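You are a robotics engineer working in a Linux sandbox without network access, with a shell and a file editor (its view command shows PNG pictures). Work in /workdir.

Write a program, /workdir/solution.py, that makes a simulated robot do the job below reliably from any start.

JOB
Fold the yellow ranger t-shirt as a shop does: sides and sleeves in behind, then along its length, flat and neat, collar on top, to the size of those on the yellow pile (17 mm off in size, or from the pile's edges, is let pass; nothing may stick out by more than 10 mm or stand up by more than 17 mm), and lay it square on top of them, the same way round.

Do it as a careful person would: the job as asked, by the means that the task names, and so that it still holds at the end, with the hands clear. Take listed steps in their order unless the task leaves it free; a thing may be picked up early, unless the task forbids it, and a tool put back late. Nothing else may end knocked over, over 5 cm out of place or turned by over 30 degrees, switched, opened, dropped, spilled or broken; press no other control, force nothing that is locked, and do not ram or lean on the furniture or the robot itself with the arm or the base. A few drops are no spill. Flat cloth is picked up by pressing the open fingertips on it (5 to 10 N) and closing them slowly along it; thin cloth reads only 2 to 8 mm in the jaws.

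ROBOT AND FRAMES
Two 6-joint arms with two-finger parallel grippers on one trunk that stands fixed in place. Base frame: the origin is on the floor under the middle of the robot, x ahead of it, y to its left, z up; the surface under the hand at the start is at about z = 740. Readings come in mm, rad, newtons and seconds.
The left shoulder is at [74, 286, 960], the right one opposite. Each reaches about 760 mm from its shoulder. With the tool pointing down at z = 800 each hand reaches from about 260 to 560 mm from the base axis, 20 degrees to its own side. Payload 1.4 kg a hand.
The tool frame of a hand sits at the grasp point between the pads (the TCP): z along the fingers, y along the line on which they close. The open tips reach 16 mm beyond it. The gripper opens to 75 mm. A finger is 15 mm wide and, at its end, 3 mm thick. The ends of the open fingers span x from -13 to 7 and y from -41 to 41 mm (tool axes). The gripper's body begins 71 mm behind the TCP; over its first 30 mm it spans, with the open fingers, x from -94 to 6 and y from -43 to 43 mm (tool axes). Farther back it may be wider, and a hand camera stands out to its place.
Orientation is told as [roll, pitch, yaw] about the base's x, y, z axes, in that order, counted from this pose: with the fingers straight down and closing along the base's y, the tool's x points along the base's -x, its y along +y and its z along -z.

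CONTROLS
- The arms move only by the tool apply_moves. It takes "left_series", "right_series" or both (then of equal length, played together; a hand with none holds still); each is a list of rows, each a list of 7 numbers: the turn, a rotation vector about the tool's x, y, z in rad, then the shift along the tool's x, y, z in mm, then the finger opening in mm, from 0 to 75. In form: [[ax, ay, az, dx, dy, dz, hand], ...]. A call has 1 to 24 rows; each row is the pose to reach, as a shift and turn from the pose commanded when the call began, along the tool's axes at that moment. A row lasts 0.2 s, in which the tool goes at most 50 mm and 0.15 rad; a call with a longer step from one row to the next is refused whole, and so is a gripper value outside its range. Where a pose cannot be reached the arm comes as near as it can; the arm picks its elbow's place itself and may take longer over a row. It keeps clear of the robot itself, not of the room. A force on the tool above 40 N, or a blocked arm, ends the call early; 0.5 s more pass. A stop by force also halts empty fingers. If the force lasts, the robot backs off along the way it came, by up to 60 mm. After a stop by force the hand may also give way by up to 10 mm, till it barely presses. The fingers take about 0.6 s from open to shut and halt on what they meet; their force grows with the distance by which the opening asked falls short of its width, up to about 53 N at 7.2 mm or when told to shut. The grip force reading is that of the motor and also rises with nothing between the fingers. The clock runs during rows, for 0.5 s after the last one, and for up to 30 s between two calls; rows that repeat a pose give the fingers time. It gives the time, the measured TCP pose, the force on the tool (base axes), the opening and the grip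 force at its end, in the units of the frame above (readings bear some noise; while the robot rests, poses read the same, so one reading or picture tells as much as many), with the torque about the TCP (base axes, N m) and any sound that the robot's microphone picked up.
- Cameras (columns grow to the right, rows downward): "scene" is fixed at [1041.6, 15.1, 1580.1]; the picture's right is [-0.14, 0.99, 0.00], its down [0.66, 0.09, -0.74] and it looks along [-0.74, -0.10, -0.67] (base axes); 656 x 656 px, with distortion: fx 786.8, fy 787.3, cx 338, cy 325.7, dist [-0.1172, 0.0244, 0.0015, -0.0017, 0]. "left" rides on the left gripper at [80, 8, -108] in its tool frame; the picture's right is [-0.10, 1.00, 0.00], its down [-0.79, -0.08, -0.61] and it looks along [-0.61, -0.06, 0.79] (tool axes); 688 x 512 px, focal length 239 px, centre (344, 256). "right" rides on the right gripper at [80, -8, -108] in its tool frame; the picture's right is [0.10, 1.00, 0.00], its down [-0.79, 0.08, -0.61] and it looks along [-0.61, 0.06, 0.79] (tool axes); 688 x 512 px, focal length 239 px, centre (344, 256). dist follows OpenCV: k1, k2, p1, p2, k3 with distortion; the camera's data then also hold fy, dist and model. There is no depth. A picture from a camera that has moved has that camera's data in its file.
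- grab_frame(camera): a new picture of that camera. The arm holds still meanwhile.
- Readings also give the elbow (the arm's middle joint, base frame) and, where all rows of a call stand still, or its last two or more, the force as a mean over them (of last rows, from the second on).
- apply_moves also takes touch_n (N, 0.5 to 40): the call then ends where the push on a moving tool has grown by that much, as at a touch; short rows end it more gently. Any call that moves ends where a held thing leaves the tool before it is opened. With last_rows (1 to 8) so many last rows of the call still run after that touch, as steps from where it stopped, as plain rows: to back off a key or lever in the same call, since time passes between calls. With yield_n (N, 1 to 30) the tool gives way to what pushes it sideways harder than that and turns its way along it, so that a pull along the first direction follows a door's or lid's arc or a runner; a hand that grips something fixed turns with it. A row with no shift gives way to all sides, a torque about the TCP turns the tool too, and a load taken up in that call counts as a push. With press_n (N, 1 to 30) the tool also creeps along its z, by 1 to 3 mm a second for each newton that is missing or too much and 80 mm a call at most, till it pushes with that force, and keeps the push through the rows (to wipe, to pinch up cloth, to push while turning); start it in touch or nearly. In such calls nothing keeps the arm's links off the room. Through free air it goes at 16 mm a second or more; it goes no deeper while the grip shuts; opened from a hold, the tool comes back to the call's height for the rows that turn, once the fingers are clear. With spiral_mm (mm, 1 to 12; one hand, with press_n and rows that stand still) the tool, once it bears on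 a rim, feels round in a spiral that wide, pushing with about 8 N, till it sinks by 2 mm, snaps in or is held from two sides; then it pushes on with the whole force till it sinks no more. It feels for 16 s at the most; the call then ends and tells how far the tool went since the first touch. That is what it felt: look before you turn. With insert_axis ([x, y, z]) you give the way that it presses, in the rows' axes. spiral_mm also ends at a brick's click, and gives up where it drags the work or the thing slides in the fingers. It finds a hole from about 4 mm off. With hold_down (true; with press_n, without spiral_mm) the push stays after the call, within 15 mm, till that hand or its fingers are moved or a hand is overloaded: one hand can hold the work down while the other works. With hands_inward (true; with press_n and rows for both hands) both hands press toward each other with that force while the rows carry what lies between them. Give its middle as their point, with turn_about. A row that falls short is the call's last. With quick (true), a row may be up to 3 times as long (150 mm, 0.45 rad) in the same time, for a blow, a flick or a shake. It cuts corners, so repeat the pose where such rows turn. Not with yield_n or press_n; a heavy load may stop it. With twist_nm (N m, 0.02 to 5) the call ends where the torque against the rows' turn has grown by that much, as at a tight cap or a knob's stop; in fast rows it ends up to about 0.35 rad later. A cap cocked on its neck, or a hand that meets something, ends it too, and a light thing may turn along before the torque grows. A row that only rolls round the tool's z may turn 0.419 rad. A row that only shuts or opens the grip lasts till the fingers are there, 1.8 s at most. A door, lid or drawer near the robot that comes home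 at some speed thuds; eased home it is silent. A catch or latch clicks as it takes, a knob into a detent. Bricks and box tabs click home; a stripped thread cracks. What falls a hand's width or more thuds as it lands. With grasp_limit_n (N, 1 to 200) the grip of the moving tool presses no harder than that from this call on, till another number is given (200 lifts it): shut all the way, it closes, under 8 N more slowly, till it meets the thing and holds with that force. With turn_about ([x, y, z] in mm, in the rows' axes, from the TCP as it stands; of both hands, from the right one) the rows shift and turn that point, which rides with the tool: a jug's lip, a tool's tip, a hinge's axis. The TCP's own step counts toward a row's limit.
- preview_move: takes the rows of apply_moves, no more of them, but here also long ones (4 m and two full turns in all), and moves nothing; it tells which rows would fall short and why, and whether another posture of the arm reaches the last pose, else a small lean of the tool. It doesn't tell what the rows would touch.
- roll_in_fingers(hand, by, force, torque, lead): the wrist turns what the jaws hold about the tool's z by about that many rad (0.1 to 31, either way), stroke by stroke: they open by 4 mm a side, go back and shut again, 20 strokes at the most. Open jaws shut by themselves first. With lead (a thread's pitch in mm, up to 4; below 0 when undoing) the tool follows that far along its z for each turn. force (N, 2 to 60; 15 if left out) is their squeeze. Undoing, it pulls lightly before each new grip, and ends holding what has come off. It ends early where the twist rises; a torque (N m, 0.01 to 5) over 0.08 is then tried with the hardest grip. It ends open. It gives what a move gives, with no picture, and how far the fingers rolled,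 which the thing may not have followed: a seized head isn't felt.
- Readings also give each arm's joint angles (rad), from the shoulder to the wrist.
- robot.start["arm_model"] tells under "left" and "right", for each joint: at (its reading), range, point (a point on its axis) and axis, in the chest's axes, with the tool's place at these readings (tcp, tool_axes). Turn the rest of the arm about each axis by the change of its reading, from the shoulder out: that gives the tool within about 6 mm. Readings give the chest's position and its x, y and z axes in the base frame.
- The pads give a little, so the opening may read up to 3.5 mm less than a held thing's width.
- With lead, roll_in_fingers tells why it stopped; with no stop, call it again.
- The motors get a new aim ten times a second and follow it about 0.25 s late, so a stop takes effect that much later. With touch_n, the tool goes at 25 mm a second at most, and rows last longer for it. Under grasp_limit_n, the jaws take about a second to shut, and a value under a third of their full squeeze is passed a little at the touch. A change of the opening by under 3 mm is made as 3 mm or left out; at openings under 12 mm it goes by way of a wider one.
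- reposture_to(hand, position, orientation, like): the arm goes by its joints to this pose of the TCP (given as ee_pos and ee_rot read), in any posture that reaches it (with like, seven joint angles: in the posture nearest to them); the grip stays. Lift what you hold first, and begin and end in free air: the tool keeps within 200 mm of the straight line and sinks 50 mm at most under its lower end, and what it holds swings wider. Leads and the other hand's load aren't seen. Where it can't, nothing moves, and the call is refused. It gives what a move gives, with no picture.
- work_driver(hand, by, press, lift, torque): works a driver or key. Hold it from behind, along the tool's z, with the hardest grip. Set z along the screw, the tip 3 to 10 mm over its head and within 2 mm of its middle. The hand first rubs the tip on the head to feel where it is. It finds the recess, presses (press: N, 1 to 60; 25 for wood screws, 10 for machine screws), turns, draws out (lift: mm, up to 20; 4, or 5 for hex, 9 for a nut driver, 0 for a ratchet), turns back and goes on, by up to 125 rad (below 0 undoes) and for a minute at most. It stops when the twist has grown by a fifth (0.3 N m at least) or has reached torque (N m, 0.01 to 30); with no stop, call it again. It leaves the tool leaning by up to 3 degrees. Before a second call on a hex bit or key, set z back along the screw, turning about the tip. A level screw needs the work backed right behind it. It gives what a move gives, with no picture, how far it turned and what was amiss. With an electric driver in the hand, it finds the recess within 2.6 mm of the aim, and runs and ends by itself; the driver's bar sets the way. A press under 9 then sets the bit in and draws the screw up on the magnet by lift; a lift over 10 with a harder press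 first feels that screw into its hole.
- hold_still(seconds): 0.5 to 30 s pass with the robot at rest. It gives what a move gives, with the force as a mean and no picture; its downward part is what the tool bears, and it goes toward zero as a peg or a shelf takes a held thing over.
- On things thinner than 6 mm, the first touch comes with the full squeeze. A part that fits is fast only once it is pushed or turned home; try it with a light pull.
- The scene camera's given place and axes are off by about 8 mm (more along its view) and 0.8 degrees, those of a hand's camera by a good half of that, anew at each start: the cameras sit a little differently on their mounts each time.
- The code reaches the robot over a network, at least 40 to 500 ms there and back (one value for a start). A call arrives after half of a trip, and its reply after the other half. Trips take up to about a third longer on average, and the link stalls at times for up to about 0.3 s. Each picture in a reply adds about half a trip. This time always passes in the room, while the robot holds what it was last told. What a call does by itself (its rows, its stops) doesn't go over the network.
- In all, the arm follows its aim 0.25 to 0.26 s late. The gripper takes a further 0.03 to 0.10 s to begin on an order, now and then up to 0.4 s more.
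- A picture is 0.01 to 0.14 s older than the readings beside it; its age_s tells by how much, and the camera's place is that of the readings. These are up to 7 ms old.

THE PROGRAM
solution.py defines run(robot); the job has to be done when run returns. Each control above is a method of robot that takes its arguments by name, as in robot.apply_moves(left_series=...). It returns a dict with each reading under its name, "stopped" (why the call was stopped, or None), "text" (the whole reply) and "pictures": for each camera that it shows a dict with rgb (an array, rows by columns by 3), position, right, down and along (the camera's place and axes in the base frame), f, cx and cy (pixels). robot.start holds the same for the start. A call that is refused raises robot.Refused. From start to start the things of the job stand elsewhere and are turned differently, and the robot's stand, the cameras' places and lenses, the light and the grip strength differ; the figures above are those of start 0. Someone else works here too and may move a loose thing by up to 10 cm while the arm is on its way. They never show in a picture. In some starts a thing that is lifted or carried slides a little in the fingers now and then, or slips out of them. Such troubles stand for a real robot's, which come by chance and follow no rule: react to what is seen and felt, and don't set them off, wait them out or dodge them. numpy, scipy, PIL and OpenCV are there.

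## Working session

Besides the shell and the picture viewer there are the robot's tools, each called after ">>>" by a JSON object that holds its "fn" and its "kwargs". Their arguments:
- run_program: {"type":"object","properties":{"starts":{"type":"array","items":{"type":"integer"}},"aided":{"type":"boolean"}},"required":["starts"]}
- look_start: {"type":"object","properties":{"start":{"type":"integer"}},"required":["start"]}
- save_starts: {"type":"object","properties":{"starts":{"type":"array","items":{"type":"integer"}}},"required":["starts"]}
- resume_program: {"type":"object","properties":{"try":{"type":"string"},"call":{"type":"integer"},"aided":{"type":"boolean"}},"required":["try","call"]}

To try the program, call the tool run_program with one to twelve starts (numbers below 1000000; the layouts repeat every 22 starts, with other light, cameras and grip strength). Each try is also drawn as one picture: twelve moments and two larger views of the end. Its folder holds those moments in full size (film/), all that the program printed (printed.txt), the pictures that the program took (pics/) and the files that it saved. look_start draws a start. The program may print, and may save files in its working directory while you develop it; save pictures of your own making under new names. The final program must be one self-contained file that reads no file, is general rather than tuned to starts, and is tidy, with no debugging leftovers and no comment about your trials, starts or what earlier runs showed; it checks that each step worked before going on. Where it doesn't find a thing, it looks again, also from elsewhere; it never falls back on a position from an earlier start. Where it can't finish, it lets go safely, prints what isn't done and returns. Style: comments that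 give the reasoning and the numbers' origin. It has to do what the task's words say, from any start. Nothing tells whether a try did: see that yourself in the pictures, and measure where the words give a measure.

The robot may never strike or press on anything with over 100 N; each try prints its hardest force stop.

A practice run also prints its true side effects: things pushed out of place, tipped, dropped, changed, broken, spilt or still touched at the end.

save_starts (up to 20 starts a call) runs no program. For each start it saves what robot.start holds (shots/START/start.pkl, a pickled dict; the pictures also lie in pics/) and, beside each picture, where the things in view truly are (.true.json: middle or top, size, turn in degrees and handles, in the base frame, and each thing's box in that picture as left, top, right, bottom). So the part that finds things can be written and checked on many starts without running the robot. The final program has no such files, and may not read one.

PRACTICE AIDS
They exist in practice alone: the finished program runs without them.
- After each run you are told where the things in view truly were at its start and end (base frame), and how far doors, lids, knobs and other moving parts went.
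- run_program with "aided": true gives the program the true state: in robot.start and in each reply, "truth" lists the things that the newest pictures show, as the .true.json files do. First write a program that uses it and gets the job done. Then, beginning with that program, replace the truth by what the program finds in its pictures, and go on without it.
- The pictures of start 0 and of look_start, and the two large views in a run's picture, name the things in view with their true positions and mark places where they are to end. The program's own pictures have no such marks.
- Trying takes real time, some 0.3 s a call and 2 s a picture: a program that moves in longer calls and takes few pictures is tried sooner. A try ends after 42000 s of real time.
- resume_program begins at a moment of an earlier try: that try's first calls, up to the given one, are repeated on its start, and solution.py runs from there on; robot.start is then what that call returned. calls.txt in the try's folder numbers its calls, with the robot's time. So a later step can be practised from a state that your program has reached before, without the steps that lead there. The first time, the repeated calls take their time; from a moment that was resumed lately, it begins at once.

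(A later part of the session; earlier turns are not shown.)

```bash
cd /workdir; grep -h "LAYOUT\|PREV\|EXC\|UNREACH\| side " runs/019_start{66..71}/log.txt | cut -c1-260 | head -150
```

```text
  0.0 w   0 LAYOUT 0
  0.0 w   3 side 1 0.44 1.11
  0.0 w  65 LAYOUT 6
  0.0 w  69 side 1 0.24 0.28
  0.0 w  72 PREV jump refused left [547. 106. 893.]
  0.0 w 128 LAYOUT 12
  0.0 w 131 side -1 1.35 0.52
  0.0 w 188 LAYOUT 18
  0.0 w 192 side 1 0.2 0.52
  0.0 w   0 LAYOUT 1
  0.0 w   3 side 1 0.56 2.04
  0.0 w  65 LAYOUT 7
  0.0 w  68 side 1 0.64 2.24
  0.0 w 129 LAYOUT 13
  0.0 w 131 side 1 0.48 0.72
  0.0 w 189 LAYOUT 19
  0.0 w 192 side -1 1.5 1.0
  0.0 w   0 LAYOUT 2
  0.0 w   3 side -1 0.4 0.16
  0.0 w   4 PREV jump refused left [ 239. -122.  894.]
  0.0 w  79 LAYOUT 8
  0.0 w  83 side 1 0.44 0.72
  0.0 w  83 PREV jump refused right [288. 126. 894.]
  0.0 w 152 LAYOUT 14
  0.0 w 156 side 1 1.04 2.2
  0.0 w 161 PREV jump refused left [654. 219. 891.]
  0.0 w 224 LAYOUT 20
  0.0 w 229 side 1 0.6 1.12
  0.0 w   0 LAYOUT 3
  0.0 w   4 side -1 0.9 0.4
  0.0 w  33 PREV jump refused right [514. -69. 900.]
  0.0 w  73 LAYOUT 9
  0.0 w  77 side -1 0.8 0.36
  0.0 w 143 LAYOUT 15
  0.0 w 146 side 1 0.56 1.27
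  0.0 w 199 PREV _run_code/lay_on_pile/touch_down [[299.0, 430.0, 1026.0], [328.0, -84.0, 834.0]] right hand would fall short: row 2 (row 2: the arm would meet the robot's body; short by 5.0 mm and 0.0 rad; no clear posture reaches the last pose from here; it 
  0.0 w 200 PREV _run_module_as_main/_run_code/lay_on_pile [[299.0, 430.0, 1026.0], [328.0, -84.0, 759.0]] right hand would fall short: row 1 (row 1: the arm would meet the robot's body; short by 21.0 mm and 0.0 rad; another posture of the arm reaches the last
  0.0 w 212 LAYOUT 21
  0.0 w 215 side 1 0.21 0.44
  0.0 w 218 PREV turn_over/pinch_up/pinch [[299.0, 430.0, 1026.0], [241.0, 165.0, 732.0]] right hand would fall short: row 1, 2, 3, 4, 5, 6, 7 (row 1: the arm would meet the robot's body; short by 25.0 mm and 0.0 rad; no clear posture reaches the last pose fro
  0.0 w 218 PREV _run_module_as_main/_run_code/turn_over [[299.0, 430.0, 1026.0], [242.0, 165.0, 768.0]] right hand would fall short: row 4, 5, 6 (row 4: the arm would meet the robot's body; short by 1.0 mm and 0.087 rad; no clear posture reaches the last pose
  0.0 w 221 PREV _run_code/turn_over/jump [[553.0, 182.0, 818.0], [243.0, 156.0, 767.0]] right hand would fall short: row 1 (row 1: the arm would meet the robot's body; short by 19.0 mm and 0.0 rad; no clear posture reaches the last pose from here; it does wit
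  0.0 w 222 PREV pinch_up/pinch/settle [[554.0, 182.0, 789.0], [243.0, 156.0, 767.0]] right hand would fall short: row 1 (row 1: the arm would meet the robot's body; short by 20.0 mm and 0.0 rad; no clear posture reaches the last pose from here; it does with t
  0.0 w 276 PREV _run_module_as_main/_run_code/lay_on_pile [[299.0, 430.0, 1026.0], [298.0, -320.0, 835.0]] right hand would fall short: row 3, 4 (row 3: the arm would meet the robot's body; short by 5.0 mm and 0.0 rad; another posture of the arm reaches the l
  0.0 w   0 LAYOUT 4
  0.0 w   5 side 1 0.48 0.75
  0.0 w  75 LAYOUT 10
  0.0 w  78 side -1 2.42 1.28
  0.0 w 147 LAYOUT 16
  0.0 w 151 side 1 0.87 1.42
  0.0 w 151 PREV jump refused right [267. 190. 893.]
  0.0 w 155 PREV pinch_up/pinch/settle [[299.0, 430.0, 1026.0], [267.0, 191.0, 788.0]] right hand would fall short: row 1 (row 1: the arm would meet the robot's body; short by 17.0 mm and 0.0 rad; no clear posture reaches the last pose from here; it does with 
  0.0 w 156 PREV turn_over/pinch_up/pinch [[299.0, 430.0, 1026.0], [267.0, 191.0, 770.0]] right hand would fall short: row 1 (row 1: the arm would meet the robot's body; short by 25.0 mm and 0.017 rad; no clear posture reaches the last pose from here; it does 
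  0.0 w 157 PREV _run_module_as_main/_run_code/turn_over [[299.0, 430.0, 1026.0], [269.0, 191.0, 768.0]] right hand would fall short: row 1, 2, 3, 4, 5, 6 (row 1: the arm would meet the robot's body; short by 20.0 mm and 0.017 rad; no clear posture reaches the
  0.0 w 159 PREV jump refused left [601. 252. 893.]
  0.0 w 161 PREV _run_code/turn_over/jump [[601.0, 252.0, 818.0], [271.0, 182.0, 766.0]] right hand would fall short: row 1 (row 1: the arm would meet the robot's body; short by 24.0 mm and 0.017 rad; no clear posture reaches the last pose from here; it does w
  0.0 w   0 LAYOUT 5
  0.0 w   3 side -1 0.56 0.24
  0.0 w   8 PREV jump refused right [ 571. -153.  893.]
  0.0 w  67 LAYOUT 11
  0.0 w  70 side 1 0.56 1.85
  0.0 w 130 LAYOUT 17
  0.0 w 134 side -1 0.44 0.4
```

```bash
cd /workdir; wc -l src/*; cat src/a_geom.py src/c_rig.py
```

```text
  157 src/a_geom.py
  263 src/b_vision.py
  236 src/c_rig.py
  362 src/d_job.py
   38 src/dev.py
   96 src/hybrid.py
   16 src/look_test.py
   14 src/prev_test.py
 1182 total
import re

import cv2
import numpy as np
from scipy import ndimage
from scipy.optimize import least_squares
from scipy.spatial import cKDTree
from scipy.spatial.transform import Rotation
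from scipy.stats import theilslopes

# Lengths are mm and angles rad, in the base frame. A place on the shirt is
# (a, b): a from the hem toward the collar, b to the left of the middle line.

HANDS = ('left', 'right')
SIDE = {'left': 1, 'right': -1}
UP = np.array([0, 0, 1.0])
TABLE = 743.0       # height of the fingertips on one flat shirt on the table
PILE_TOP = 802.0    # three folded shirts of 21 mm on the table
FOLDED = np.array([229.0, 189.0])   # length and width of a shirt on the pile

# Half the outline of the spread shirt, from the middle of the hem round to the
# back of the neck, measured in the hand cameras' pictures.
HALF_SHIRT = np.array([(0, 0), (0, 166.4), (264, 167), (248, 204), (342, 264), (399, 166),
                       (438, 66), (450, 55), (441, 39), (436, 14), (435, 0)], float)
SHIRT = np.vstack([HALF_SHIRT[1:], (HALF_SHIRT[1:-1] * [1, -1])[::-1]])

rad = np.radians


class Failed(Exception):
    """A step did not work and cannot be made good."""


# ------------------------------------------------------------------ geometry

def unit(angle):
    return np.array([np.cos(angle), np.sin(angle)])


def perp(u):
    return np.array([-u[1], u[0]])


def bearing(u):
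    return np.arctan2(u[1], u[0])


def wrap(angle):
    return (angle + np.pi) % (2 * np.pi) - np.pi


def norm(x):
    return np.linalg.norm(x, axis=-1)


def turn(vector):
    """Rotation matrix of a rotation vector."""
    return cv2.Rodrigues(np.asarray(vector, float))[0]


def turn_vector(matrix):
    return Rotation.from_matrix(matrix).as_rotvec()


class Frame:
    """An origin and a direction in the table's plane."""

    def __init__(self, origin, angle):
        self.origin, self.angle = np.array(origin, float), float(angle)
        self.u = unit(angle)
        self.v = perp(self.u)

    def at(self, a, b):
        return self.origin + a * self.u + b * self.v

    def local(self, points):
        return (points - self.origin) @ np.array([self.u, self.v]).T

    def world(self, points):
        return self.origin + points @ np.array([self.u, self.v])

    def __repr__(self): return '(%.0f,%.0f %.1f)' % (*self.origin, np.degrees(self.angle))  #dev


# ---------------------------------------------------------------- kinematics
# A "station" of a hand is [x, y, z, yaw, lean x, lean y]: the point between the
# fingertips, the hand's turn about the vertical, and the angle and direction in
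# which the fingers point away from straight down. Stations interpolate linearly.
# The link lengths and joint ranges are those of robot.start["arm_model"].

STRAIGHT_DOWN = np.diag([-1.0, 1, -1])
TIPS = np.array([-1.0, 0, 16])          # between the fingertips, in tool axes
WRIST = np.array([-44.1, 0, -166.3])    # where the last two axes meet, in tool axes
BASE = {hand: np.array([60.0, 300 * SIDE[hand]]) for hand in HANDS}   # first axes
UPPER_ARM, FOREARM, WRIST_LINK, SHOULDER_OUT, SHOULDER_Z = 264.0, 252.2, 74.0, 20.0, 960.0


def pose_of(k):
    R = turn([k[5], -k[4], 0]) @ turn([0, 0, k[3]]) @ STRAIGHT_DOWN
    return k[:3] - R @ TIPS, R


def station_of(p, R, yaw_near=0.0):
    z = R[:, 2]
    across = max(norm(z[:2]), 1e-9)
    lean = z[:2] / across * np.arctan2(across, -z[2])
    yaw = bearing((turn([lean[1], -lean[0], 0]).T @ R @ STRAIGHT_DOWN)[:, 0])
    return np.r_[p + R @ TIPS, yaw_near + wrap(yaw - yaw_near), lean]


def moved(k, xy=(0, 0), z=0.0):
    return k + np.r_[xy, z, 0, 0, 0]


def posture(hand, p, R):
    """Elbow-up solution: the arm's stretch, its joint angles, their axes and points on these."""
    wrist, z = p + R @ WRIST, R[:, 2]
    azimuth = bearing(wrist[:2] - BASE[hand])
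    out, across = np.r_[unit(azimuth), 0], np.r_[perp(unit(azimuth)), 0]
    link = z - (z @ across) * across
    link /= norm(link)
    shoulder = np.r_[BASE[hand], SHOULDER_Z] + SHOULDER_OUT * out
    pitch_point = wrist - WRIST_LINK * link
    span = pitch_point - shoulder
    stretch = norm(span)
    at_shoulder = np.arccos(np.clip((UPPER_ARM**2 + stretch**2 - FOREARM**2) / (2 * UPPER_ARM * stretch), -1, 1))
    at_elbow = np.arccos(np.clip((UPPER_ARM**2 + FOREARM**2 - stretch**2) / (2 * UPPER_ARM * FOREARM), -1, 1))
    q2 = np.arctan2(span @ out, span[2]) - at_shoulder
    q3 = np.pi - at_elbow + 0.24        # the forearm is cranked by 0.24 rad
    q4 = np.arctan2(link @ out, link[2]) % (2 * np.pi) - q2 - q3
    swing = np.cross(across, link)
    q6 = np.arctan2(np.cross(swing, R[:, 0]) @ z, swing @ R[:, 0])
    elbow = shoulder + UPPER_ARM * (np.sin(q2) * out + np.cos(q2) * UP)
    return (stretch, np.array([azimuth, q2, q3, q4, np.arcsin(z @ across), q6]),
            np.array([UP, across, across, across, swing, z]),
            np.array([shoulder - SHOULDER_OUT * out, shoulder, elbow, pitch_point, wrist, wrist]))


def displaced(p, R, axes, points, error):
    """The tool's pose when the joints stand off their readings by small offsets.

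    The readings are trimmed so that a hand that points straight down in front of its
    shoulder is where it reads: a fixed shift cancels the wrist's offsets there."""
    spin = axes * error[:6, None]
    trim = error[13:16] - error[3:6] @ TRIMMED[3:]
    return p + np.cross(spin, p - points).sum(0) + trim, turn(spin.sum(0)) @ R


def tool_travel(p, R):
    """How the tool of the left arm moves with each joint, in mm a rad."""
    axes, points = posture('left', p, R)[2:]
    return np.cross(axes, p - points)


TRIMMED = tool_travel(np.array([400.0, 300, 780]), STRAIGHT_DOWN)


# -------------------------------------------------------------------- motion

class Hand:
    """One arm: its latest readings, its errors, and the station it was last sent to."""

    def __init__(self, name, start):
        self.name, self.side, self.error = name, SIDE[name], NO_ERROR
        self.read(start)
        p, R = self.reading
        place, axes = camera_pose(start['pictures'][name])
        self.mount = (R.T @ (place - p), R.T @ axes)
        self.key, self.opening = station_of(p, R), 75.0

    def read(self, reply):
        self.reading = (np.array(reply[self.name + '_ee_pos'], float),
                        Rotation.from_euler('xyz', reply[self.name + '_ee_rot']).as_matrix() @ STRAIGHT_DOWN)
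        self.gap = reply[self.name + '_finger_gap']

    def true_pose(self, p, R):
        return displaced(p, R, *posture(self.name, p, R)[2:], self.error)

    def command(self, k):
        """The pose to ask for, so that the hand truly gets to the station."""
        p, R = pose_of(k)
        return displaced(p, R, *posture(self.name, p, R)[2:], -self.error)

    def recalibrate(self, error):
        asked = self.command(self.key)
        self.error = error
        self.key = station_of(*self.true_pose(*asked), self.key[3])

    def where(self):
        return station_of(*self.true_pose(*self.reading), self.key[3])

    def joints(self, k):
        """The joint readings at a station, as the robot counts them."""
        q = posture(self.name, *self.command(k))[1]
        return [-self.side * q[0], q[1], 0.0, q[2], q[3], np.pi / 2 + self.side * q[4], -self.side * q[5]]

    def slack(self, k):
        """How far a station is inside the arm's limits, about in rad; negative if outside."""
        stretch, q, _, _ = posture(self.name, *self.command(k))
        return min((502 - stretch) / 200, q[1] + 1.4, 2.95 - q[2], 1.48 - abs(q[3]), 1.98 - abs(q[5]))

    def first_in_reach(self, stations):
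        tried = []
        for k in stations:
            tried.append((self.slack(k), k))
            if tried[-1][0] >= 0:
                break
        return max(tried, key=lambda t: t[0])[1]

    def outward(self, xy):
        return unit(bearing(xy - BASE[self.name]))

    def station(self, xy, z, yaw, lean=(0, 0), level=False):
        """The station with the least extra outward lean that brings it into reach.

        With level, the hand leans only about its closing line, so that both tips
        stay at one height, as a pinch needs."""
        out = self.outward(np.array(xy))
        if level:
            out = unit(yaw) * np.sign(unit(yaw) @ out)
        return self.first_in_reach(np.r_[xy, z, yaw, lean + extra * out]
                                   for extra in np.arange(0, 0.8 if level else 1.1, 0.04))


class Rig:
    """Both arms, moved from station to station."""

    def __init__(self, robot):
        self.robot = robot
        self.left, self.right = self.hands = [Hand(name, robot.start) for name in HANDS]
        self.reply = robot.start  #dev

    def other(self, hand):
        return self.left if hand is self.right else self.right

    def take_in(self, reply):
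        for hand in self.hands:
            hand.read(reply)
        self.reply = reply  #dev
        return reply

    def jump(self, hand, k):
        """Go by the joints through free air, or straight if the robot finds no such way."""
        if hand.slack(k) < -0.1:
            D.say('UNREACHABLE', hand.name, k.round(2), hand.slack(k))  #dev
            raise Failed('the %s hand cannot reach its place' % hand.name)
        p, R = hand.command(k)
        try:
            # The hand's errors hold only for the posture that they were measured in.
            self.take_in(self.robot.reposture_to(
                hand=hand.name, position=p.tolist(), like=[float(q) for q in hand.joints(k)],
                orientation=Rotation.from_matrix(R @ STRAIGHT_DOWN).as_euler('xyz').tolist()))
            hand.key = k.copy()
            D.note(self, [hand])  #dev
            if norm(np.array(self.reply[hand.name + '_joint angles']) - hand.joints(k)) > 0.3: D.say('POSTURE', self.reply[hand.name + '_joint angles'], np.round(hand.joints(k), 2))  #dev
        except self.robot.Refused as e:
            D.say('REFUSED jump', hand.name, k.round(2), hand.slack(k), e)  #dev
            self.go({hand: [k]})

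    def play(self, rows, **options):
        """Run rows of (station, opening) for each hand; False if the robot stopped them."""
        count = len(next(iter(rows.values())))
        for first in range(0, count, 24):
            series = {}
            for hand, path in rows.items():
                p0, R0 = hand.command(hand.key)
                poses = [(*hand.command(k), opening) for k, opening in path[first:first + 24]]
                series[hand.name + '_series'] = [
                    [*turn_vector(R0.T @ R).tolist(), *(R0.T @ (p - p0)).tolist(), float(opening)]
                    for p, R, opening in poses]
                if min(hand.slack(k) for k, _ in path[first:first + 24:2]) < -0.04: D.bad(hand, path)  #dev
            reply = self.take_in(self.robot.apply_moves(**series, **options))
            row = re.search(r'row (\d+)', reply['stopped'] or '')
            last = min(count, first + (int(row.group(1)) if row else 24)) - 1
            for hand, path in rows.items():
                hand.key, hand.opening = path[last][0].copy(), path[last][1]
            D.note(self, rows)  #dev
            for hand in rows:
                short = hand.name + ' hand out of reach' in reply['text']
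                if reply['stopped'] or (short and norm((hand.where() - hand.key)[:3]) > 15):
                    hand.key = hand.where()
            if reply['stopped']:
                # Cloth that settles in the jaws is also reported as lost, so the
                # move goes on, and the caller checks the grip afterwards.
                if 'left the tool' not in reply['stopped'] or options:
                    return False
                return self.go({hand: [k for k, _ in path[last:]] for hand, path in rows.items()},
                               opening={hand: path[-1][1] for hand, path in rows.items()})
        return True

    def go(self, ways, speed=150, opening=None, dwell=0, **options):
        """Move through each hand's list of stations, all hands in step."""
        ways = {hand: np.array([hand.key, *way]) for hand, way in ways.items()}
        need = 1e-3
        for way in ways.values():
            poses = [pose_of(k) for k in way]
            # A row lasts 0.2 s and may go 50 mm and 0.15 rad; a margin is kept.
            need = np.maximum(need, [max(norm(q - p) / min(0.2 * speed, 40), norm(turn_vector(R.T @ S)) / 0.12)
                                     for (p, R), (q, S) in zip(poses, poses[1:])])
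        marks = np.r_[0, np.cumsum(need)]
        times = np.r_[np.linspace(0, marks[-1], int(np.ceil(marks[-1])) + 1)[1:], [marks[-1]] * dwell]
        rows = {}
        for hand, way in ways.items():
            width = hand.opening if opening is None else opening[hand] if isinstance(opening, dict) else opening
            rows[hand] = [(np.array([np.interp(t, marks, x) for x in way.T]), width) for t in times]
        return self.play(rows, **options)

    def park(self, hand):
        """High up and to its own side, out of the other hand's way and view."""
        k = hand.station((300, 430 * hand.side), 1010, rad(-30 * hand.side))
        if norm((hand.key - k)[:3]) > 40:
            self.jump(hand, k)

    def view(self, hand):
        reply = self.robot.grab_frame(camera=hand.name)
        D.keep(self, hand, reply)  #dev
        return View(hand, reply['pictures'][hand.name])

    def look(self, hand, xy, yaw, distance=440, z=TABLE, alone=True):
        """A picture of a place from as nearly straight above as the arm reaches."""
        if alone:
            self.park(self.other(hand))
        # The middle of the part of the picture that the fingers leave free.
        sight = np.array([-np.sin(rad(11)), 0, np.cos(rad(11))])

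        def aimed(tilt):
            k = np.r_[0, 0, 0, yaw, tilt * hand.outward(xy) - rad(11) * unit(yaw)]
            p, R = pose_of(k)
            k[:3] = np.r_[xy, z] - distance * R @ sight - R @ hand.mount[0] - p
            return k

        self.jump(hand, hand.first_in_reach(map(aimed, sorted(np.arange(-0.4, 1.0, 0.04), key=abs))))
        if hand.opening < 75:
            self.play({hand: [(hand.key, 75.0)] * 2})
        return self.view(hand)

    def settle(self, hand, k):
        """Go to a station and take out most of what the joints' friction leaves over."""
        self.go({hand: [k]})
        miss = np.clip((k - hand.where())[:3], -10, 10)
        return moved(k, 0.8 * miss[:2], 0.5 * miss[2])

    def pinch(self, hand, k, opening, anchor=np.zeros(2), press=7):
        """Press the open tips on the cloth at k, from above it, and gather the cloth between them.

        The finger on the side of anchor stays where it is while the other comes to it."""
        self.go({hand: [moved(k, z=30)]}, opening=opening)
        low = moved(self.settle(hand, moved(k, z=12)), z=-9)
        D.shot(self, 'hover', hand.name)  #dev
        self.go({hand: [low]})
        # A leaning hand skids along its lean as the soft joints give, so it pushes against that.
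        axis = np.r_[-0.7 * k[4:], -1]
        push = dict(press_n=press, insert_axis=(hand.command(low)[1].T @ axis / norm(axis)).tolist())
        self.play({hand: [(low, opening)] * 3}, **push)
        # Steps of 7 mm close slowly; under 12 mm the gripper can only be shut outright.
        # The tiny shuffle keeps the tool moving, so that the push is kept up.
        widths = [*np.linspace(opening, 13, round((opening - 13) / 7) + 1)[1:], 0, 0]
        rows = [(moved(low, anchor * (opening - width) / 2 + 0.7 * (i % 2 == 0) * unit(k[3])), width)
                for i, width in enumerate(widths)]
        pressed = self.play({hand: rows}, **push)
        if not pressed or hand.gap > 12:
            self.play({hand: [(hand.key, 0)] * 2})
        # The push has sunk the commanded pose by some 30 mm, the arm being soft.
        self.go({hand: [moved(hand.key, -36 * axis[:2], 36) if pressed else moved(hand.key, z=8)]})
        if pressed:
            hand.key[:3] += (hand.key[2] - hand.where()[2] - 4) * axis
        D.say('PINCH', hand.name, 'op', opening, 'gap', hand.gap)  #dev
        return hand.gap

    def touch_down(self, stations, load, opening, depth=22):
        """Sink past the expected touch, then ease back to load mm beyond it; gives that height."""
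        self.go({hand: [moved(k, z=10)] for hand, k in stations.items()}, opening=opening)
        self.go({hand: [moved(k, z=-depth)] for hand, k in stations.items()}, speed=45)
        heights = {hand: hand.where()[2] - load for hand in stations}
        self.go({hand: [moved(k, z=heights[hand] - k[2])] for hand, k in stations.items()})
        return heights

    def release(self, hands, away, sweep, opening=28):
        """Let pinched cloth go so that its standing ridge falls over toward away.

        The finger on that side opens while the other stays; then that one strokes the ridge over."""
        rows = {}
        for hand in hands:
            side = pose_of(hand.key)[1][:, 1]
            side = side * np.sign(side[:2] @ away)
            side[2] = max(side[2], 0)
            rows[hand] = [(moved(hand.key, side[:2] * width / 2, side[2] * width / 2), width)
                          for width in (opening / 2, opening)]
        self.play(rows)
        self.go({hand: [hand.station(hand.key[:2] + away * sweep * share, hand.key[2] + rise, hand.key[3], hand.key[4:])
                        for share, rise in ((0.5, 5), (1, 10), (1, 40), (0.5, 80))] for hand in hands}, speed=130)
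```

```bash
cd /workdir; cat src/d_job.py
```

```text
# ----------------------------------------------------------------------- job

class Job:
    def __init__(self, robot):
        self.rig = Rig(robot)
        self.first_views = [View(hand, robot.start['pictures'][hand.name]) for hand in self.rig.hands]
        self.pile = None

    # ---- finding things

    def find_shirt(self):
        """Find the spread shirt, and calibrate both hands on it."""
        rig = self.rig
        guess = SPREAD.search(self.first_views, TABLE)[0].at(220, 0)
        for spot in (np.clip(guess, (380, -200), (540, 200)), (450, 0), (450, 200), (450, -200)):
            for hand in rig.hands:
                hand.recalibrate(NO_ERROR)
            views = [rig.look(hand, np.array(spot, float), rad(-75 * hand.side)) for hand in rig.hands]
            shirt, score = SPREAD.search(views, TABLE)
            D.say('search', shirt, score)  #dev
            if score < 0.5:
                continue
            shirt = calibrate(views, shirt)
            # Views from several sides and heights tell the joints' offsets apart.
            for hand in rig.hands[::-1]:
                for a, b, yaw, distance in ((200, 0, 45, 440), (60, 120, 10, 270), (320, 150, -60, 270)):
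                    views.append(rig.look(hand, shirt.at(a, b * hand.side), rad(yaw * hand.side), distance))
            shirt = calibrate(views, shirt)
            outlines = [view.outline(TABLE)[:2] for view in views]
            seen = SPREAD.fit(shirt, *map(np.vstack, zip(*outlines)), reach=())[1]
            # A view that disagrees means that the shirt was moved meanwhile.
            agree = min(SPREAD.agreement(shirt, *outline) for outline in outlines)
            D.say('shirt', shirt, 'seen', seen, 'agree', agree)  #dev
            if seen > 0.85 and agree > 0.6:
                self.shirt, self.views = shirt, views
                return
        raise Failed('the spread shirt was not found')

    def find_pile(self, taken):
        """Find the pile and the way its collars point; taken outlines other cloth."""
        views, z = self.first_views + self.views, PILE_TOP - 12
        spot = self.pile.middle if self.pile else ON_PILE.search(views, z, [taken])[0].origin
        for spot, yaw in ((spot, 0), (spot, -50), ((400, -450), 50), ((400, -650), 0)):
            view = self.rig.look(self.rig.right, np.array(spot, float), rad(yaw), 380, z)
            rough, score = ON_PILE.search([view], z, [taken])
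            if score > 0.5 and norm(rough.origin - spot) > 40:
                view = self.rig.look(self.rig.right, rough.origin, rad(yaw), 380, z)
                rough, score = ON_PILE.search([view], z, [taken])
            frog = view.print_middle(rough.origin, PILE_TOP)
            D.say('pile search', rough, score, frog)  #dev
            if score < 0.6 or frog is None:
                continue
            points, normals, _ = view.outline(z)
            near = (abs(rough.local(points)) < 140).all(1) & ((normals * (points - rough.origin)).sum(1) > 50)
            # The print lies 30 mm from the middle, away from the collar.
            pile = Oblong(points[near], normals[near], rough.angle)
            pile = Oblong(points[near], normals[near], bearing(pile.middle - frog))
            D.say('pile', pile, pile.local(frog).round())  #dev
            if (abs([pile.length, pile.width] - FOLDED) < 30).all():
                self.pile = pile
                return
        raise Failed('the pile was not found')

    def cloth_seen(self, xy, z, yaw, reach):
        """Edge points and normals of the shirt round a place, from a new picture."""
        view = self.rig.look(self.rig.right, xy, yaw, 440, z)
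        points, normals, _ = view.outline(z)
        off_pile = np.ones(len(points), bool)
        for height in (TABLE, (TABLE + PILE_TOP) / 2, PILE_TOP):
            q = self.pile.local(view.on_plane(view.edge, height)) - [FOLDED[0] / 2, 0]
            off_pile &= (abs(q) > FOLDED / 2 + 15).any(1)
        keep = off_pile & (norm(points - xy) < reach)
        return points[keep], normals[keep]

    # ---- folding

    def fold_line(self, side):
        """Stations for the two hands on the fold line of one side of the spread shirt."""
        rig, shirt = self.rig, self.shirt
        hem_hand, collar_hand = (rig.right, rig.left)[::side]
        a = np.clip(40 + 245 - shirt.at(40, side * FOLD_LINE)[0], 40, 65)
        near = shirt.at(a, side * FOLD_LINE)
        # Close to the trunk, the hand leans back to keep its camera off the robot.
        lean = -shirt.u * rad(20) * np.clip((280 - near[0]) / 60, 0, 1)
        return {hem_hand: hem_hand.station(near, TABLE, shirt.angle, lean, level=True),
                collar_hand: collar_hand.station(shirt.at(380, side * FOLD_LINE), TABLE, shirt.angle, level=True)}

    def pinch_up(self, hand, k, opening, anchor=np.zeros(2), least=2.4):
        """Pinch, and try again wider and harder while too little is in the jaws."""
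        for more in range(3):
            if self.rig.pinch(hand, k, opening + 3 * more, anchor, press=7 + 1.5 * more) >= least:
                return
            self.rig.play({hand: [(hand.key, opening)] * 2})
        raise Failed('the %s hand got no hold of the cloth' % hand.name)

    def turn_over(self):
        """Pick the shirt up along one fold line and lay it down on its face: that side ends behind."""
        rig, shirt = self.rig, self.shirt
        def strain(side):
            (_, near), (far_hand, far) = self.fold_line(side).items()
            return 2 * max(near[4:] @ shirt.u, 0) + norm(far[4:]) - 5 * min(far_hand.slack(far), 0)

        self.side = side = min((1, -1), key=strain)
        grips = self.fold_line(side)
        self.hem_hand, self.collar_hand = hem_hand, collar_hand = grips
        D.say('side', side, round(strain(1), 2), round(strain(-1), 2))  #dev
        aside = {hem_hand: side * shirt.v * rad(35), collar_hand: 0}
        rig.park(collar_hand)
        for hand, k in grips.items():
            rig.jump(hand, hand.station(k[:2], TABLE + 60, k[3], k[4:]))
            self.pinch_up(hand, k, 46)
            if hand is hem_hand:
                # The near hand leans out of the way of the other arm.
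                rig.go({hand: [hand.station(hand.key[:2], TABLE + 15, k[3], k[4:] + aside[hand])]})
        a_hem, a_collar = (shirt.local(k[:2])[0] for k in grips.values())
        half, middle = (a_collar - a_hem) / 2, (grips[hem_hand][:2] + grips[collar_hand][:2]) / 2
        # The shirt is laid across the table, where both hands reach all of it.
        pile_edge = max(self.pile.at(a, FOLDED[1] / 2)[1] for a in (0, FOLDED[0]))
        self.work_y = max(0, pile_edge + 272)
        angle = rad(80) * side
        laid = Frame(np.array([490, self.work_y + 5]) - 215 * unit(angle), angle)
        back, inward = side * laid.v, -side * shirt.v
        end = laid.at(a_hem + half, 0) - back * (FOLD_LINE - 23)
        hang = end + 380 * back

        def both(steps):
            ways = {hem_hand: [], collar_hand: []}
            for xy, share, height in steps:
                yaw = shirt.angle + share * (angle - shirt.angle)
                for hand, end_a in ((hem_hand, -half), (collar_hand, half)):
                    lean = (grips[hand][4:] + aside[hand]) * (1 - share) * (hand is hem_hand)
                    ways[hand].append(hand.station(xy + end_a * unit(yaw), TABLE + height, yaw, lean))
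            return ways

        rig.go(both([(middle + 10 * inward, 0, 50), (middle + 40 * inward, 0.15, 180),
                     ((middle + hang) / 2 + 25 * inward, 0.55, 310), (hang, 1, 365)]), speed=170, dwell=2)
        D.say('held', hem_hand.gap, collar_hand.gap)  #dev
        rig.go(both([(hang + (end + 15 * back - hang) * s, 1, 10 + 310 * (1 - s)) for s in (.1, .25, .5, .75, 1)]
                    + [(end, 1, 3)]))
        rig.release(rig.hands, -back, sweep=12)
        self.shirt = laid

    def fold_second_side(self):
        """Fold the near side and its sleeve over the back, to the width of the pile's shirts."""
        rig, side = self.rig, self.side
        points, normals = self.cloth_seen(self.shirt.at(215, 140 * side), TABLE + 2, self.shirt.angle - side * np.pi / 2, 400)
        D.name('S')  #dev
        open_half = side * self.shirt.local(points)[:, 1] > -45
        shirt, seen = SPREAD.fit(self.shirt, points[open_half], normals[open_half])
        q, n = shirt.local(points) * [1, side], shirt.local(normals + shirt.origin) * [1, side]
        first = [-np.median(q[(abs(q[:, 0] - a) < 50) & (n[:, 1] < -0.7) & (q[:, 1] < 0), 1]) for a in (70, 340)]
        sleeve = q[(abs(q[:, 0] - 340) < 60) & (q[:, 1] < 300)]
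        tip = sleeve[sleeve[:, 1] > sleeve[:, 1].max() - 4].mean(0)
        D.say('after S', shirt, 'seen', seen, 'first', np.round(first), 'tip', tip.round())  #dev
        if seen < 0.3 or tip[1] < 215 or not all(75 < b < 120 for b in first):
            raise Failed('the shirt did not come to lie flat on its face')
        out = side * shirt.v
        folds = np.clip(FOLDED[1] - np.array(first) + [6, 10], 90, 114)
        edges = {self.hem_hand: shirt.at(35, side * 166), self.collar_hand: shirt.at(tip[0] - 10, side * (tip[1] - 8))}
        held, yaws = {}, {self.hem_hand: shirt.angle, self.collar_hand: shirt.angle - side * np.pi}
        for hand, edge in edges.items():
            rig.jump(hand, hand.station(edge - 10 * out, TABLE + 60, yaws[hand]))
        for hand, edge in edges.items():
            offset = rig.view(hand).edge_beyond(edge, out, TABLE)
            D.say('edge', hand.name, offset)  #dev
            # No more than 30 mm of the edge go into the jaws: so short a piece springs flat again.
            held[hand] = edge + ((offset or 0) - 30) * out
            self.pinch_up(hand, hand.station(held[hand] + 20 * out, TABLE, yaws[hand], level=True), 40, -out, least=1.5)
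        ways = {}
        for (hand, xy), fold, rest in zip(held.items(), folds, (4, 9)):
            a, b = shirt.local(xy) * [1, side]
            radius = b - fold
            ways[hand] = [hand.station(shirt.at(a, side * (fold + radius * np.cos(np.pi * s) + 4 * s)),
                                       TABLE + rest * s + (0.6 * radius + 8) * np.sin(np.pi * s), yaws[hand])
                          for s in np.linspace(0.2, 1, 8)]
        rig.go(ways, speed=120)
        rig.release(rig.hands, -out, sweep=22)
        self.shirt = shirt

    def measure_strip(self, expected):
        strip = Oblong(*self.cloth_seen(expected.at(215, 0), TABLE + 5, (expected.angle - rad(30)) % np.pi - rad(60), 300), expected.angle)
        D.say('strip', strip, [(round(strip.side_at(a, 1)), round(strip.side_at(a, -1))) for a in (40, 215, 380)])  #dev
        return strip

    def swing_round(self):
        """Slide the strip round under two fingertips, till the collar points at the robot."""
        rig, side = self.rig, self.side
        strip = self.measure_strip(self.shirt)
        D.name('B')  #dev
        angle = rad(186) * side
        goal = np.array([460, max(-35 * side, self.work_y - 22 if self.work_y else -35)])

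        def ends(s, heights):
            now = Frame(strip.at(215, 0) * (1 - s) + goal * s, strip.angle + (angle - strip.angle) * s)
            stretch = 4 * min(4 * s, 1)
            collar, hem = self.collar_hand, self.hem_hand
            return {collar: collar.station(now.at(160 + stretch, 0), heights[collar], now.angle - side * np.pi,
                                           (0, -side * rad(15) * s)),
                    hem: hem.station(now.at(-180 - stretch, 0), heights[hem],
                                     strip.angle - side * np.pi / 2 + (angle - strip.angle) * 0.7 * s)}

        stations = ends(0, {self.collar_hand: TABLE + 6, self.hem_hand: TABLE + 2})
        for hand, k in stations.items():
            rig.jump(hand, moved(k, z=60))
        heights = rig.touch_down(stations, load=10, opening=13)
        steps = [ends(s, heights) for s in np.linspace(0.1, 1, 10)]
        rig.go({hand: [step[hand] for step in steps] for hand in rig.hands}, speed=120)
        rig.go({hand: [hand.station(hand.key[:2], hand.key[2] + 70, hand.key[3], hand.key[4:])] for hand in rig.hands})
        angle -= rad(10) * side
        self.shirt = Frame(goal - 215 * unit(angle), angle)

    def fold_in_half(self):
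        """Take the shoulders and lay them over onto the hem."""
        rig = self.rig
        strip = self.measure_strip(self.shirt)
        D.name('R')  #dev
        ahead = wrap(strip.angle - np.pi)
        grabbed, inset, lift, pull, height, rest, tilt, sweep = D.pick(
            (28, 26, 170, 50, 120, 16, 25, 20), (28, 20, 150, 50, 90, 18, 25, 20), (28, 26, 150, 50, 90, 20, 35, 10),
            (28, 20, 170, 40, 120, 22, 30, 20), (30, 22, 130, 50, 70, 16, 25, 12))
        D.say('HVAR', grabbed, inset, lift, pull, height, rest, tilt, sweep)
        opening = grabbed + 12
        across = {hand: strip.side_at(385, -hand.side) + inset * hand.side for hand in rig.hands}

        def station(hand, a, z, level=False, wider=0, tilt=0):
            # The hands stand side by side only if they lean apart.
            return hand.station(strip.at(a, across[hand] - wider * hand.side), z, ahead - hand.side * np.pi / 2,
                                hand.side * strip.v * rad(33) + strip.u * rad(tilt), level)

        held = {}
        for hand in rig.hands:
            rig.jump(hand, station(hand, 425, TABLE + 60, wider=20))
        for hand in rig.hands:
            offset = rig.view(hand).edge_beyond(strip.at(430, across[hand]), strip.u, TABLE + 2)
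            D.say('edge', hand.name, offset)  #dev
            held[hand] = 430 + (offset or 0) - grabbed
        for hand in rig.hands:
            self.pinch_up(hand, station(hand, held[hand] + opening / 2, TABLE + 1, level=True), opening, -strip.u, least=1.5)
        D.shot(rig, 'heldH', 'left')  #dev
        # Lifting draws the strip nearer, so that the hem comes well within reach.
        rig.go({hand: [station(hand, a + da, TABLE + z, wider=3) for da, z in (
            (0.3 * pull, 0.5 * lift), (pull, lift), (-60, (lift + height) / 2), (-130, height))] for hand, a in held.items()}, speed=120)
        drawn = [rig.view(hand).edge_beyond(strip.at(70, 0), -strip.u, TABLE, reach=90) for hand in rig.hands]
        D.name('halfH')  #dev
        D.say('drawn', drawn)  #dev
        hem = 70 - np.mean([x for x in drawn if x is not None] or [70 - pull - 0.4 * lift])
        ways = {}
        for hand, a in held.items():
            end = hem + 414 - a
            ways[hand] = [station(hand, a, TABLE + z, wider=3, tilt=tilt * share) for a, z, share in (
                (end + 70, 0.75 * height, 0.3), (end + 15, 0.3 * height + 14, 0.8), (end, rest, 1))]
        rig.go(ways, speed=120)
        rig.release(rig.hands, -strip.u, sweep=sweep, opening=30)
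        self.shirt = Frame(strip.at(hem + 220, 0), ahead)

    def measure_packet(self):
        packet = Oblong(*self.cloth_seen(self.shirt.at(110, 0), TABLE + 10, rad(30), 220), self.shirt.angle)
        D.say('packet', packet)  #dev
        return packet

    # ---- onto the pile

    def lay_on_pile(self):
        rig, hand = self.rig, self.rig.right
        self.find_pile(self.shirt.world(np.array([(-20, 120), (260, 120), (260, -120), (-20, -120)])))
        packet, pile = self.measure_packet(), self.pile
        D.name('H')  #dev
        mode, depth, lift = D.pick(('kite', 45, 0), ('trail', 45, 60), ('nose', 40, 0), ('kite', 60, 0), ('trail', 60, 100), ('kite', 45, 0))
        D.say('MODE', mode, depth, lift)
        grip = np.array([depth, 0]) if mode == 'nose' else np.array([0, packet.side_at(30, -1)]) + (5 + depth) * unit(rad(40))
        shortfall = (pile.length + 12 - packet.length) / 2
        p0, p1 = packet.world(grip), pile.world(grip + [shortfall, 0])
        lean = rad(55)

        def jaws(xy, z, heading, opening, lean=lean, plain=False):
            """The lower fingertip at xy, z."""
            w = unit(heading + inward)
            k = np.r_[xy, z, heading + inward - np.pi / 2 + roll, w * lean]
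            c = pose_of(k)[1][:, 1]
            k[:3] += c * opening / 2
            return k if plain else hand.station(k[:2], k[2], k[3], k[4:])

        options = []
        for inward in rad([0, 10, 20] if mode == 'nose' else [40, 30, 20, 10, 0]):
            depth = grip[0] / np.cos(inward) - 4 * np.sin(2 * inward)
            for roll in rad([0, 15]):
                for last in rad([45, 35, 25]):
                    ease = min(hand.slack(jaws(p0 - (depth + 24) * unit(packet.angle + inward), z, packet.angle, 60, plain=True)) for z in (TABLE, TABLE + 60))
                    ease = min(ease, hand.slack(jaws(p1, PILE_TOP + 12, pile.angle, 0, last, True)), hand.slack(jaws(p1 - (depth + 28) * unit(pile.angle + inward), PILE_TOP + 15, pile.angle, 38, last, True)))
                    options.append((min(ease, 0) * 10 - abs(inward - rad(0 if mode == 'nose' else 40)) * .3 - roll * .3 + last * .5, inward, roll, last, depth, ease))
        _, inward, roll, last, depth, ease = max(options)
        D.say('OPT', np.degrees([inward, roll, last]).round(), round(ease, 2))
        start = packet.world(grip - (depth + 24) * unit(inward))
        rig.jump(hand, jaws(start, TABLE + 60, packet.angle, 60))
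        z = rig.touch_down({hand: jaws(start, TABLE, packet.angle, 60)}, load=1.5, opening=60, depth=14)[hand] - jaws(start, 0, packet.angle, 60, plain=True)[2]
        for _ in range(4):
            if rig.go({hand: [jaws(p0, z, packet.angle, 60)]}, speed=60, touch_n=12):
                break
            z += 2
            rig.go({hand: [moved(hand.key, z=4)]})
        else:
            raise Failed('scoop')
        D.shot(rig, 'under', 'right')
        rig.play({hand: [(jaws(p0, z + (60 - width) * 0.1, packet.angle, width), width) for width in (50, 40, 30, 18, 0, 0)]})
        D.say('PINCH right T op 60 gap', hand.gap)
        tail = np.array([packet.length / 2, 0]) - grip
        off, f, pth = bearing(tail), packet.angle, pile.angle
        span = 2 * norm(tail) + depth - (0 if mode == 'nose' else 10)
        K = lambda xy, z, heading, l=lean: jaws(xy, z, heading, 0, l)
        if mode != 'trail':
            w, d = unit(f + off), unit(pth + off)
            top = PILE_TOP + span + 15
            over = p1 + d * (span - 20)
            rig.go({hand: [K(p0 + 5 * w, TABLE + 60, f, rad(40)), K(p0 + 45 * w, TABLE + 170, f, rad(20)), K(p0 + 110 * w, TABLE + span + 10, f, 0), K(p0 + 110 * w, top, f, 0)]
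                    + [K((p0 + 110 * w) * (1 - s) + over * s, top, f + (pth - f) * s, 0) for s in (.25, .5, .75, 1)]}, speed=170, dwell=2)
            D.shot(rig, 'over', 'right', 'scene')
            rig.go({hand: [K(over + (p1 + 15 * d - over) * s, PILE_TOP + (span - 15) * (1 - s) + 25 * s, pth, last * s) for s in (.05, .25, .5)]}, speed=120)
            D.shot(rig, 'mid', 'scene')
            rig.go({hand: [K(over + (p1 + 15 * d - over) * s, PILE_TOP + (span - 15) * (1 - s) + 25 * s, pth, last * s) for s in (.75, 1)] + [K(p1, PILE_TOP + 12, pth, last)]}, speed=120)
        else:
            ell = 175
            at = lambda Q, hd, z: K(Q - unit(hd + off) * ell, z, hd, rad(45) if z < PILE_TOP else last)
            Q0, Q1 = p0 + unit(f + off) * ell, p1 + unit(pth + off) * ell
            Qb = Q1 + unit(pth + off) * 25
            h1 = bearing(Q0 - Qb) - off
            Qa = Qb + unit((h1 + pth) / 2 + off) * 200
            h1, h2 = bearing(Q0 - Qa) - off, bearing(Qa - Qb) - off
            high = PILE_TOP + lift
            rig.go({hand: [at(Q0, f, TABLE + 25)] + [at(Q0, f + (h1 - f) * s, TABLE + 25 + 30 * s) for s in (.25, .5, .75, 1)]
                    + [at((Q0 + Qa) / 2, h1, high), at(Qa, h1, high)] + [at(Qa, h1 + (h2 - h1) * s, high) for s in (.5, 1)] + [at(Qa + (Qb - Qa) * .3, h2, high)]}, speed=120)
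            D.shot(rig, 'over', 'right', 'scene')
            rig.go({hand: [at(Qa + (Qb - Qa) * .6, h2, high), at(Qb, h2, PILE_TOP + 45)] + [at(Qb, h2 + (pth - h2) * s, PILE_TOP + 40) for s in (.25, .5, .75, 1)] + [at(Q1, pth, PILE_TOP + 12)]}, speed=120)
        D.shot(rig, 'down', 'right')
        k, w = hand.key, unit(pth + inward)
        c = pose_of(k)[1][:, 1]
        c = c * np.sign(c[2])
        wide = moved(k, 14 * c[:2], 14 * c[2])
        rig.play({hand: [(moved(k, 6 * c[:2], 6 * c[2]), 22), (wide, 38), (wide, 38)]})
        rig.go({hand: [hand.station(wide[:2] - w * d, wide[2] + z, wide[3], wide[4:] * share) for d, z, share in ((20, 0, 1), (depth + 10, 3, 1), (depth + 28, 10, 1), (depth + 30, 50, .7), (depth + 15, 100, .4))]}, speed=120)
        self.placed = True
        rig.look(hand, pile.middle, rad(-30), 350, PILE_TOP)
        D.name('end')
        rig.look(hand, pile.middle, rad(60), 300, PILE_TOP)
        D.name('end2')


FOLD_LINE = 100


def run(robot):
    D.V = D.start // 22
    try:
        job = Job(robot)
        job.find_shirt()
        job.find_pile(job.shirt.world((SHIRT - [220, 0]) * 1.1 + [220, 0]))
        job.turn_over()
        job.fold_second_side()
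        job.swing_round()
        job.fold_in_half()
        job.lay_on_pile()
    except Exception as e:
        D.say(traceback.format_exc()); print('EXC', str(e)[:80])
```

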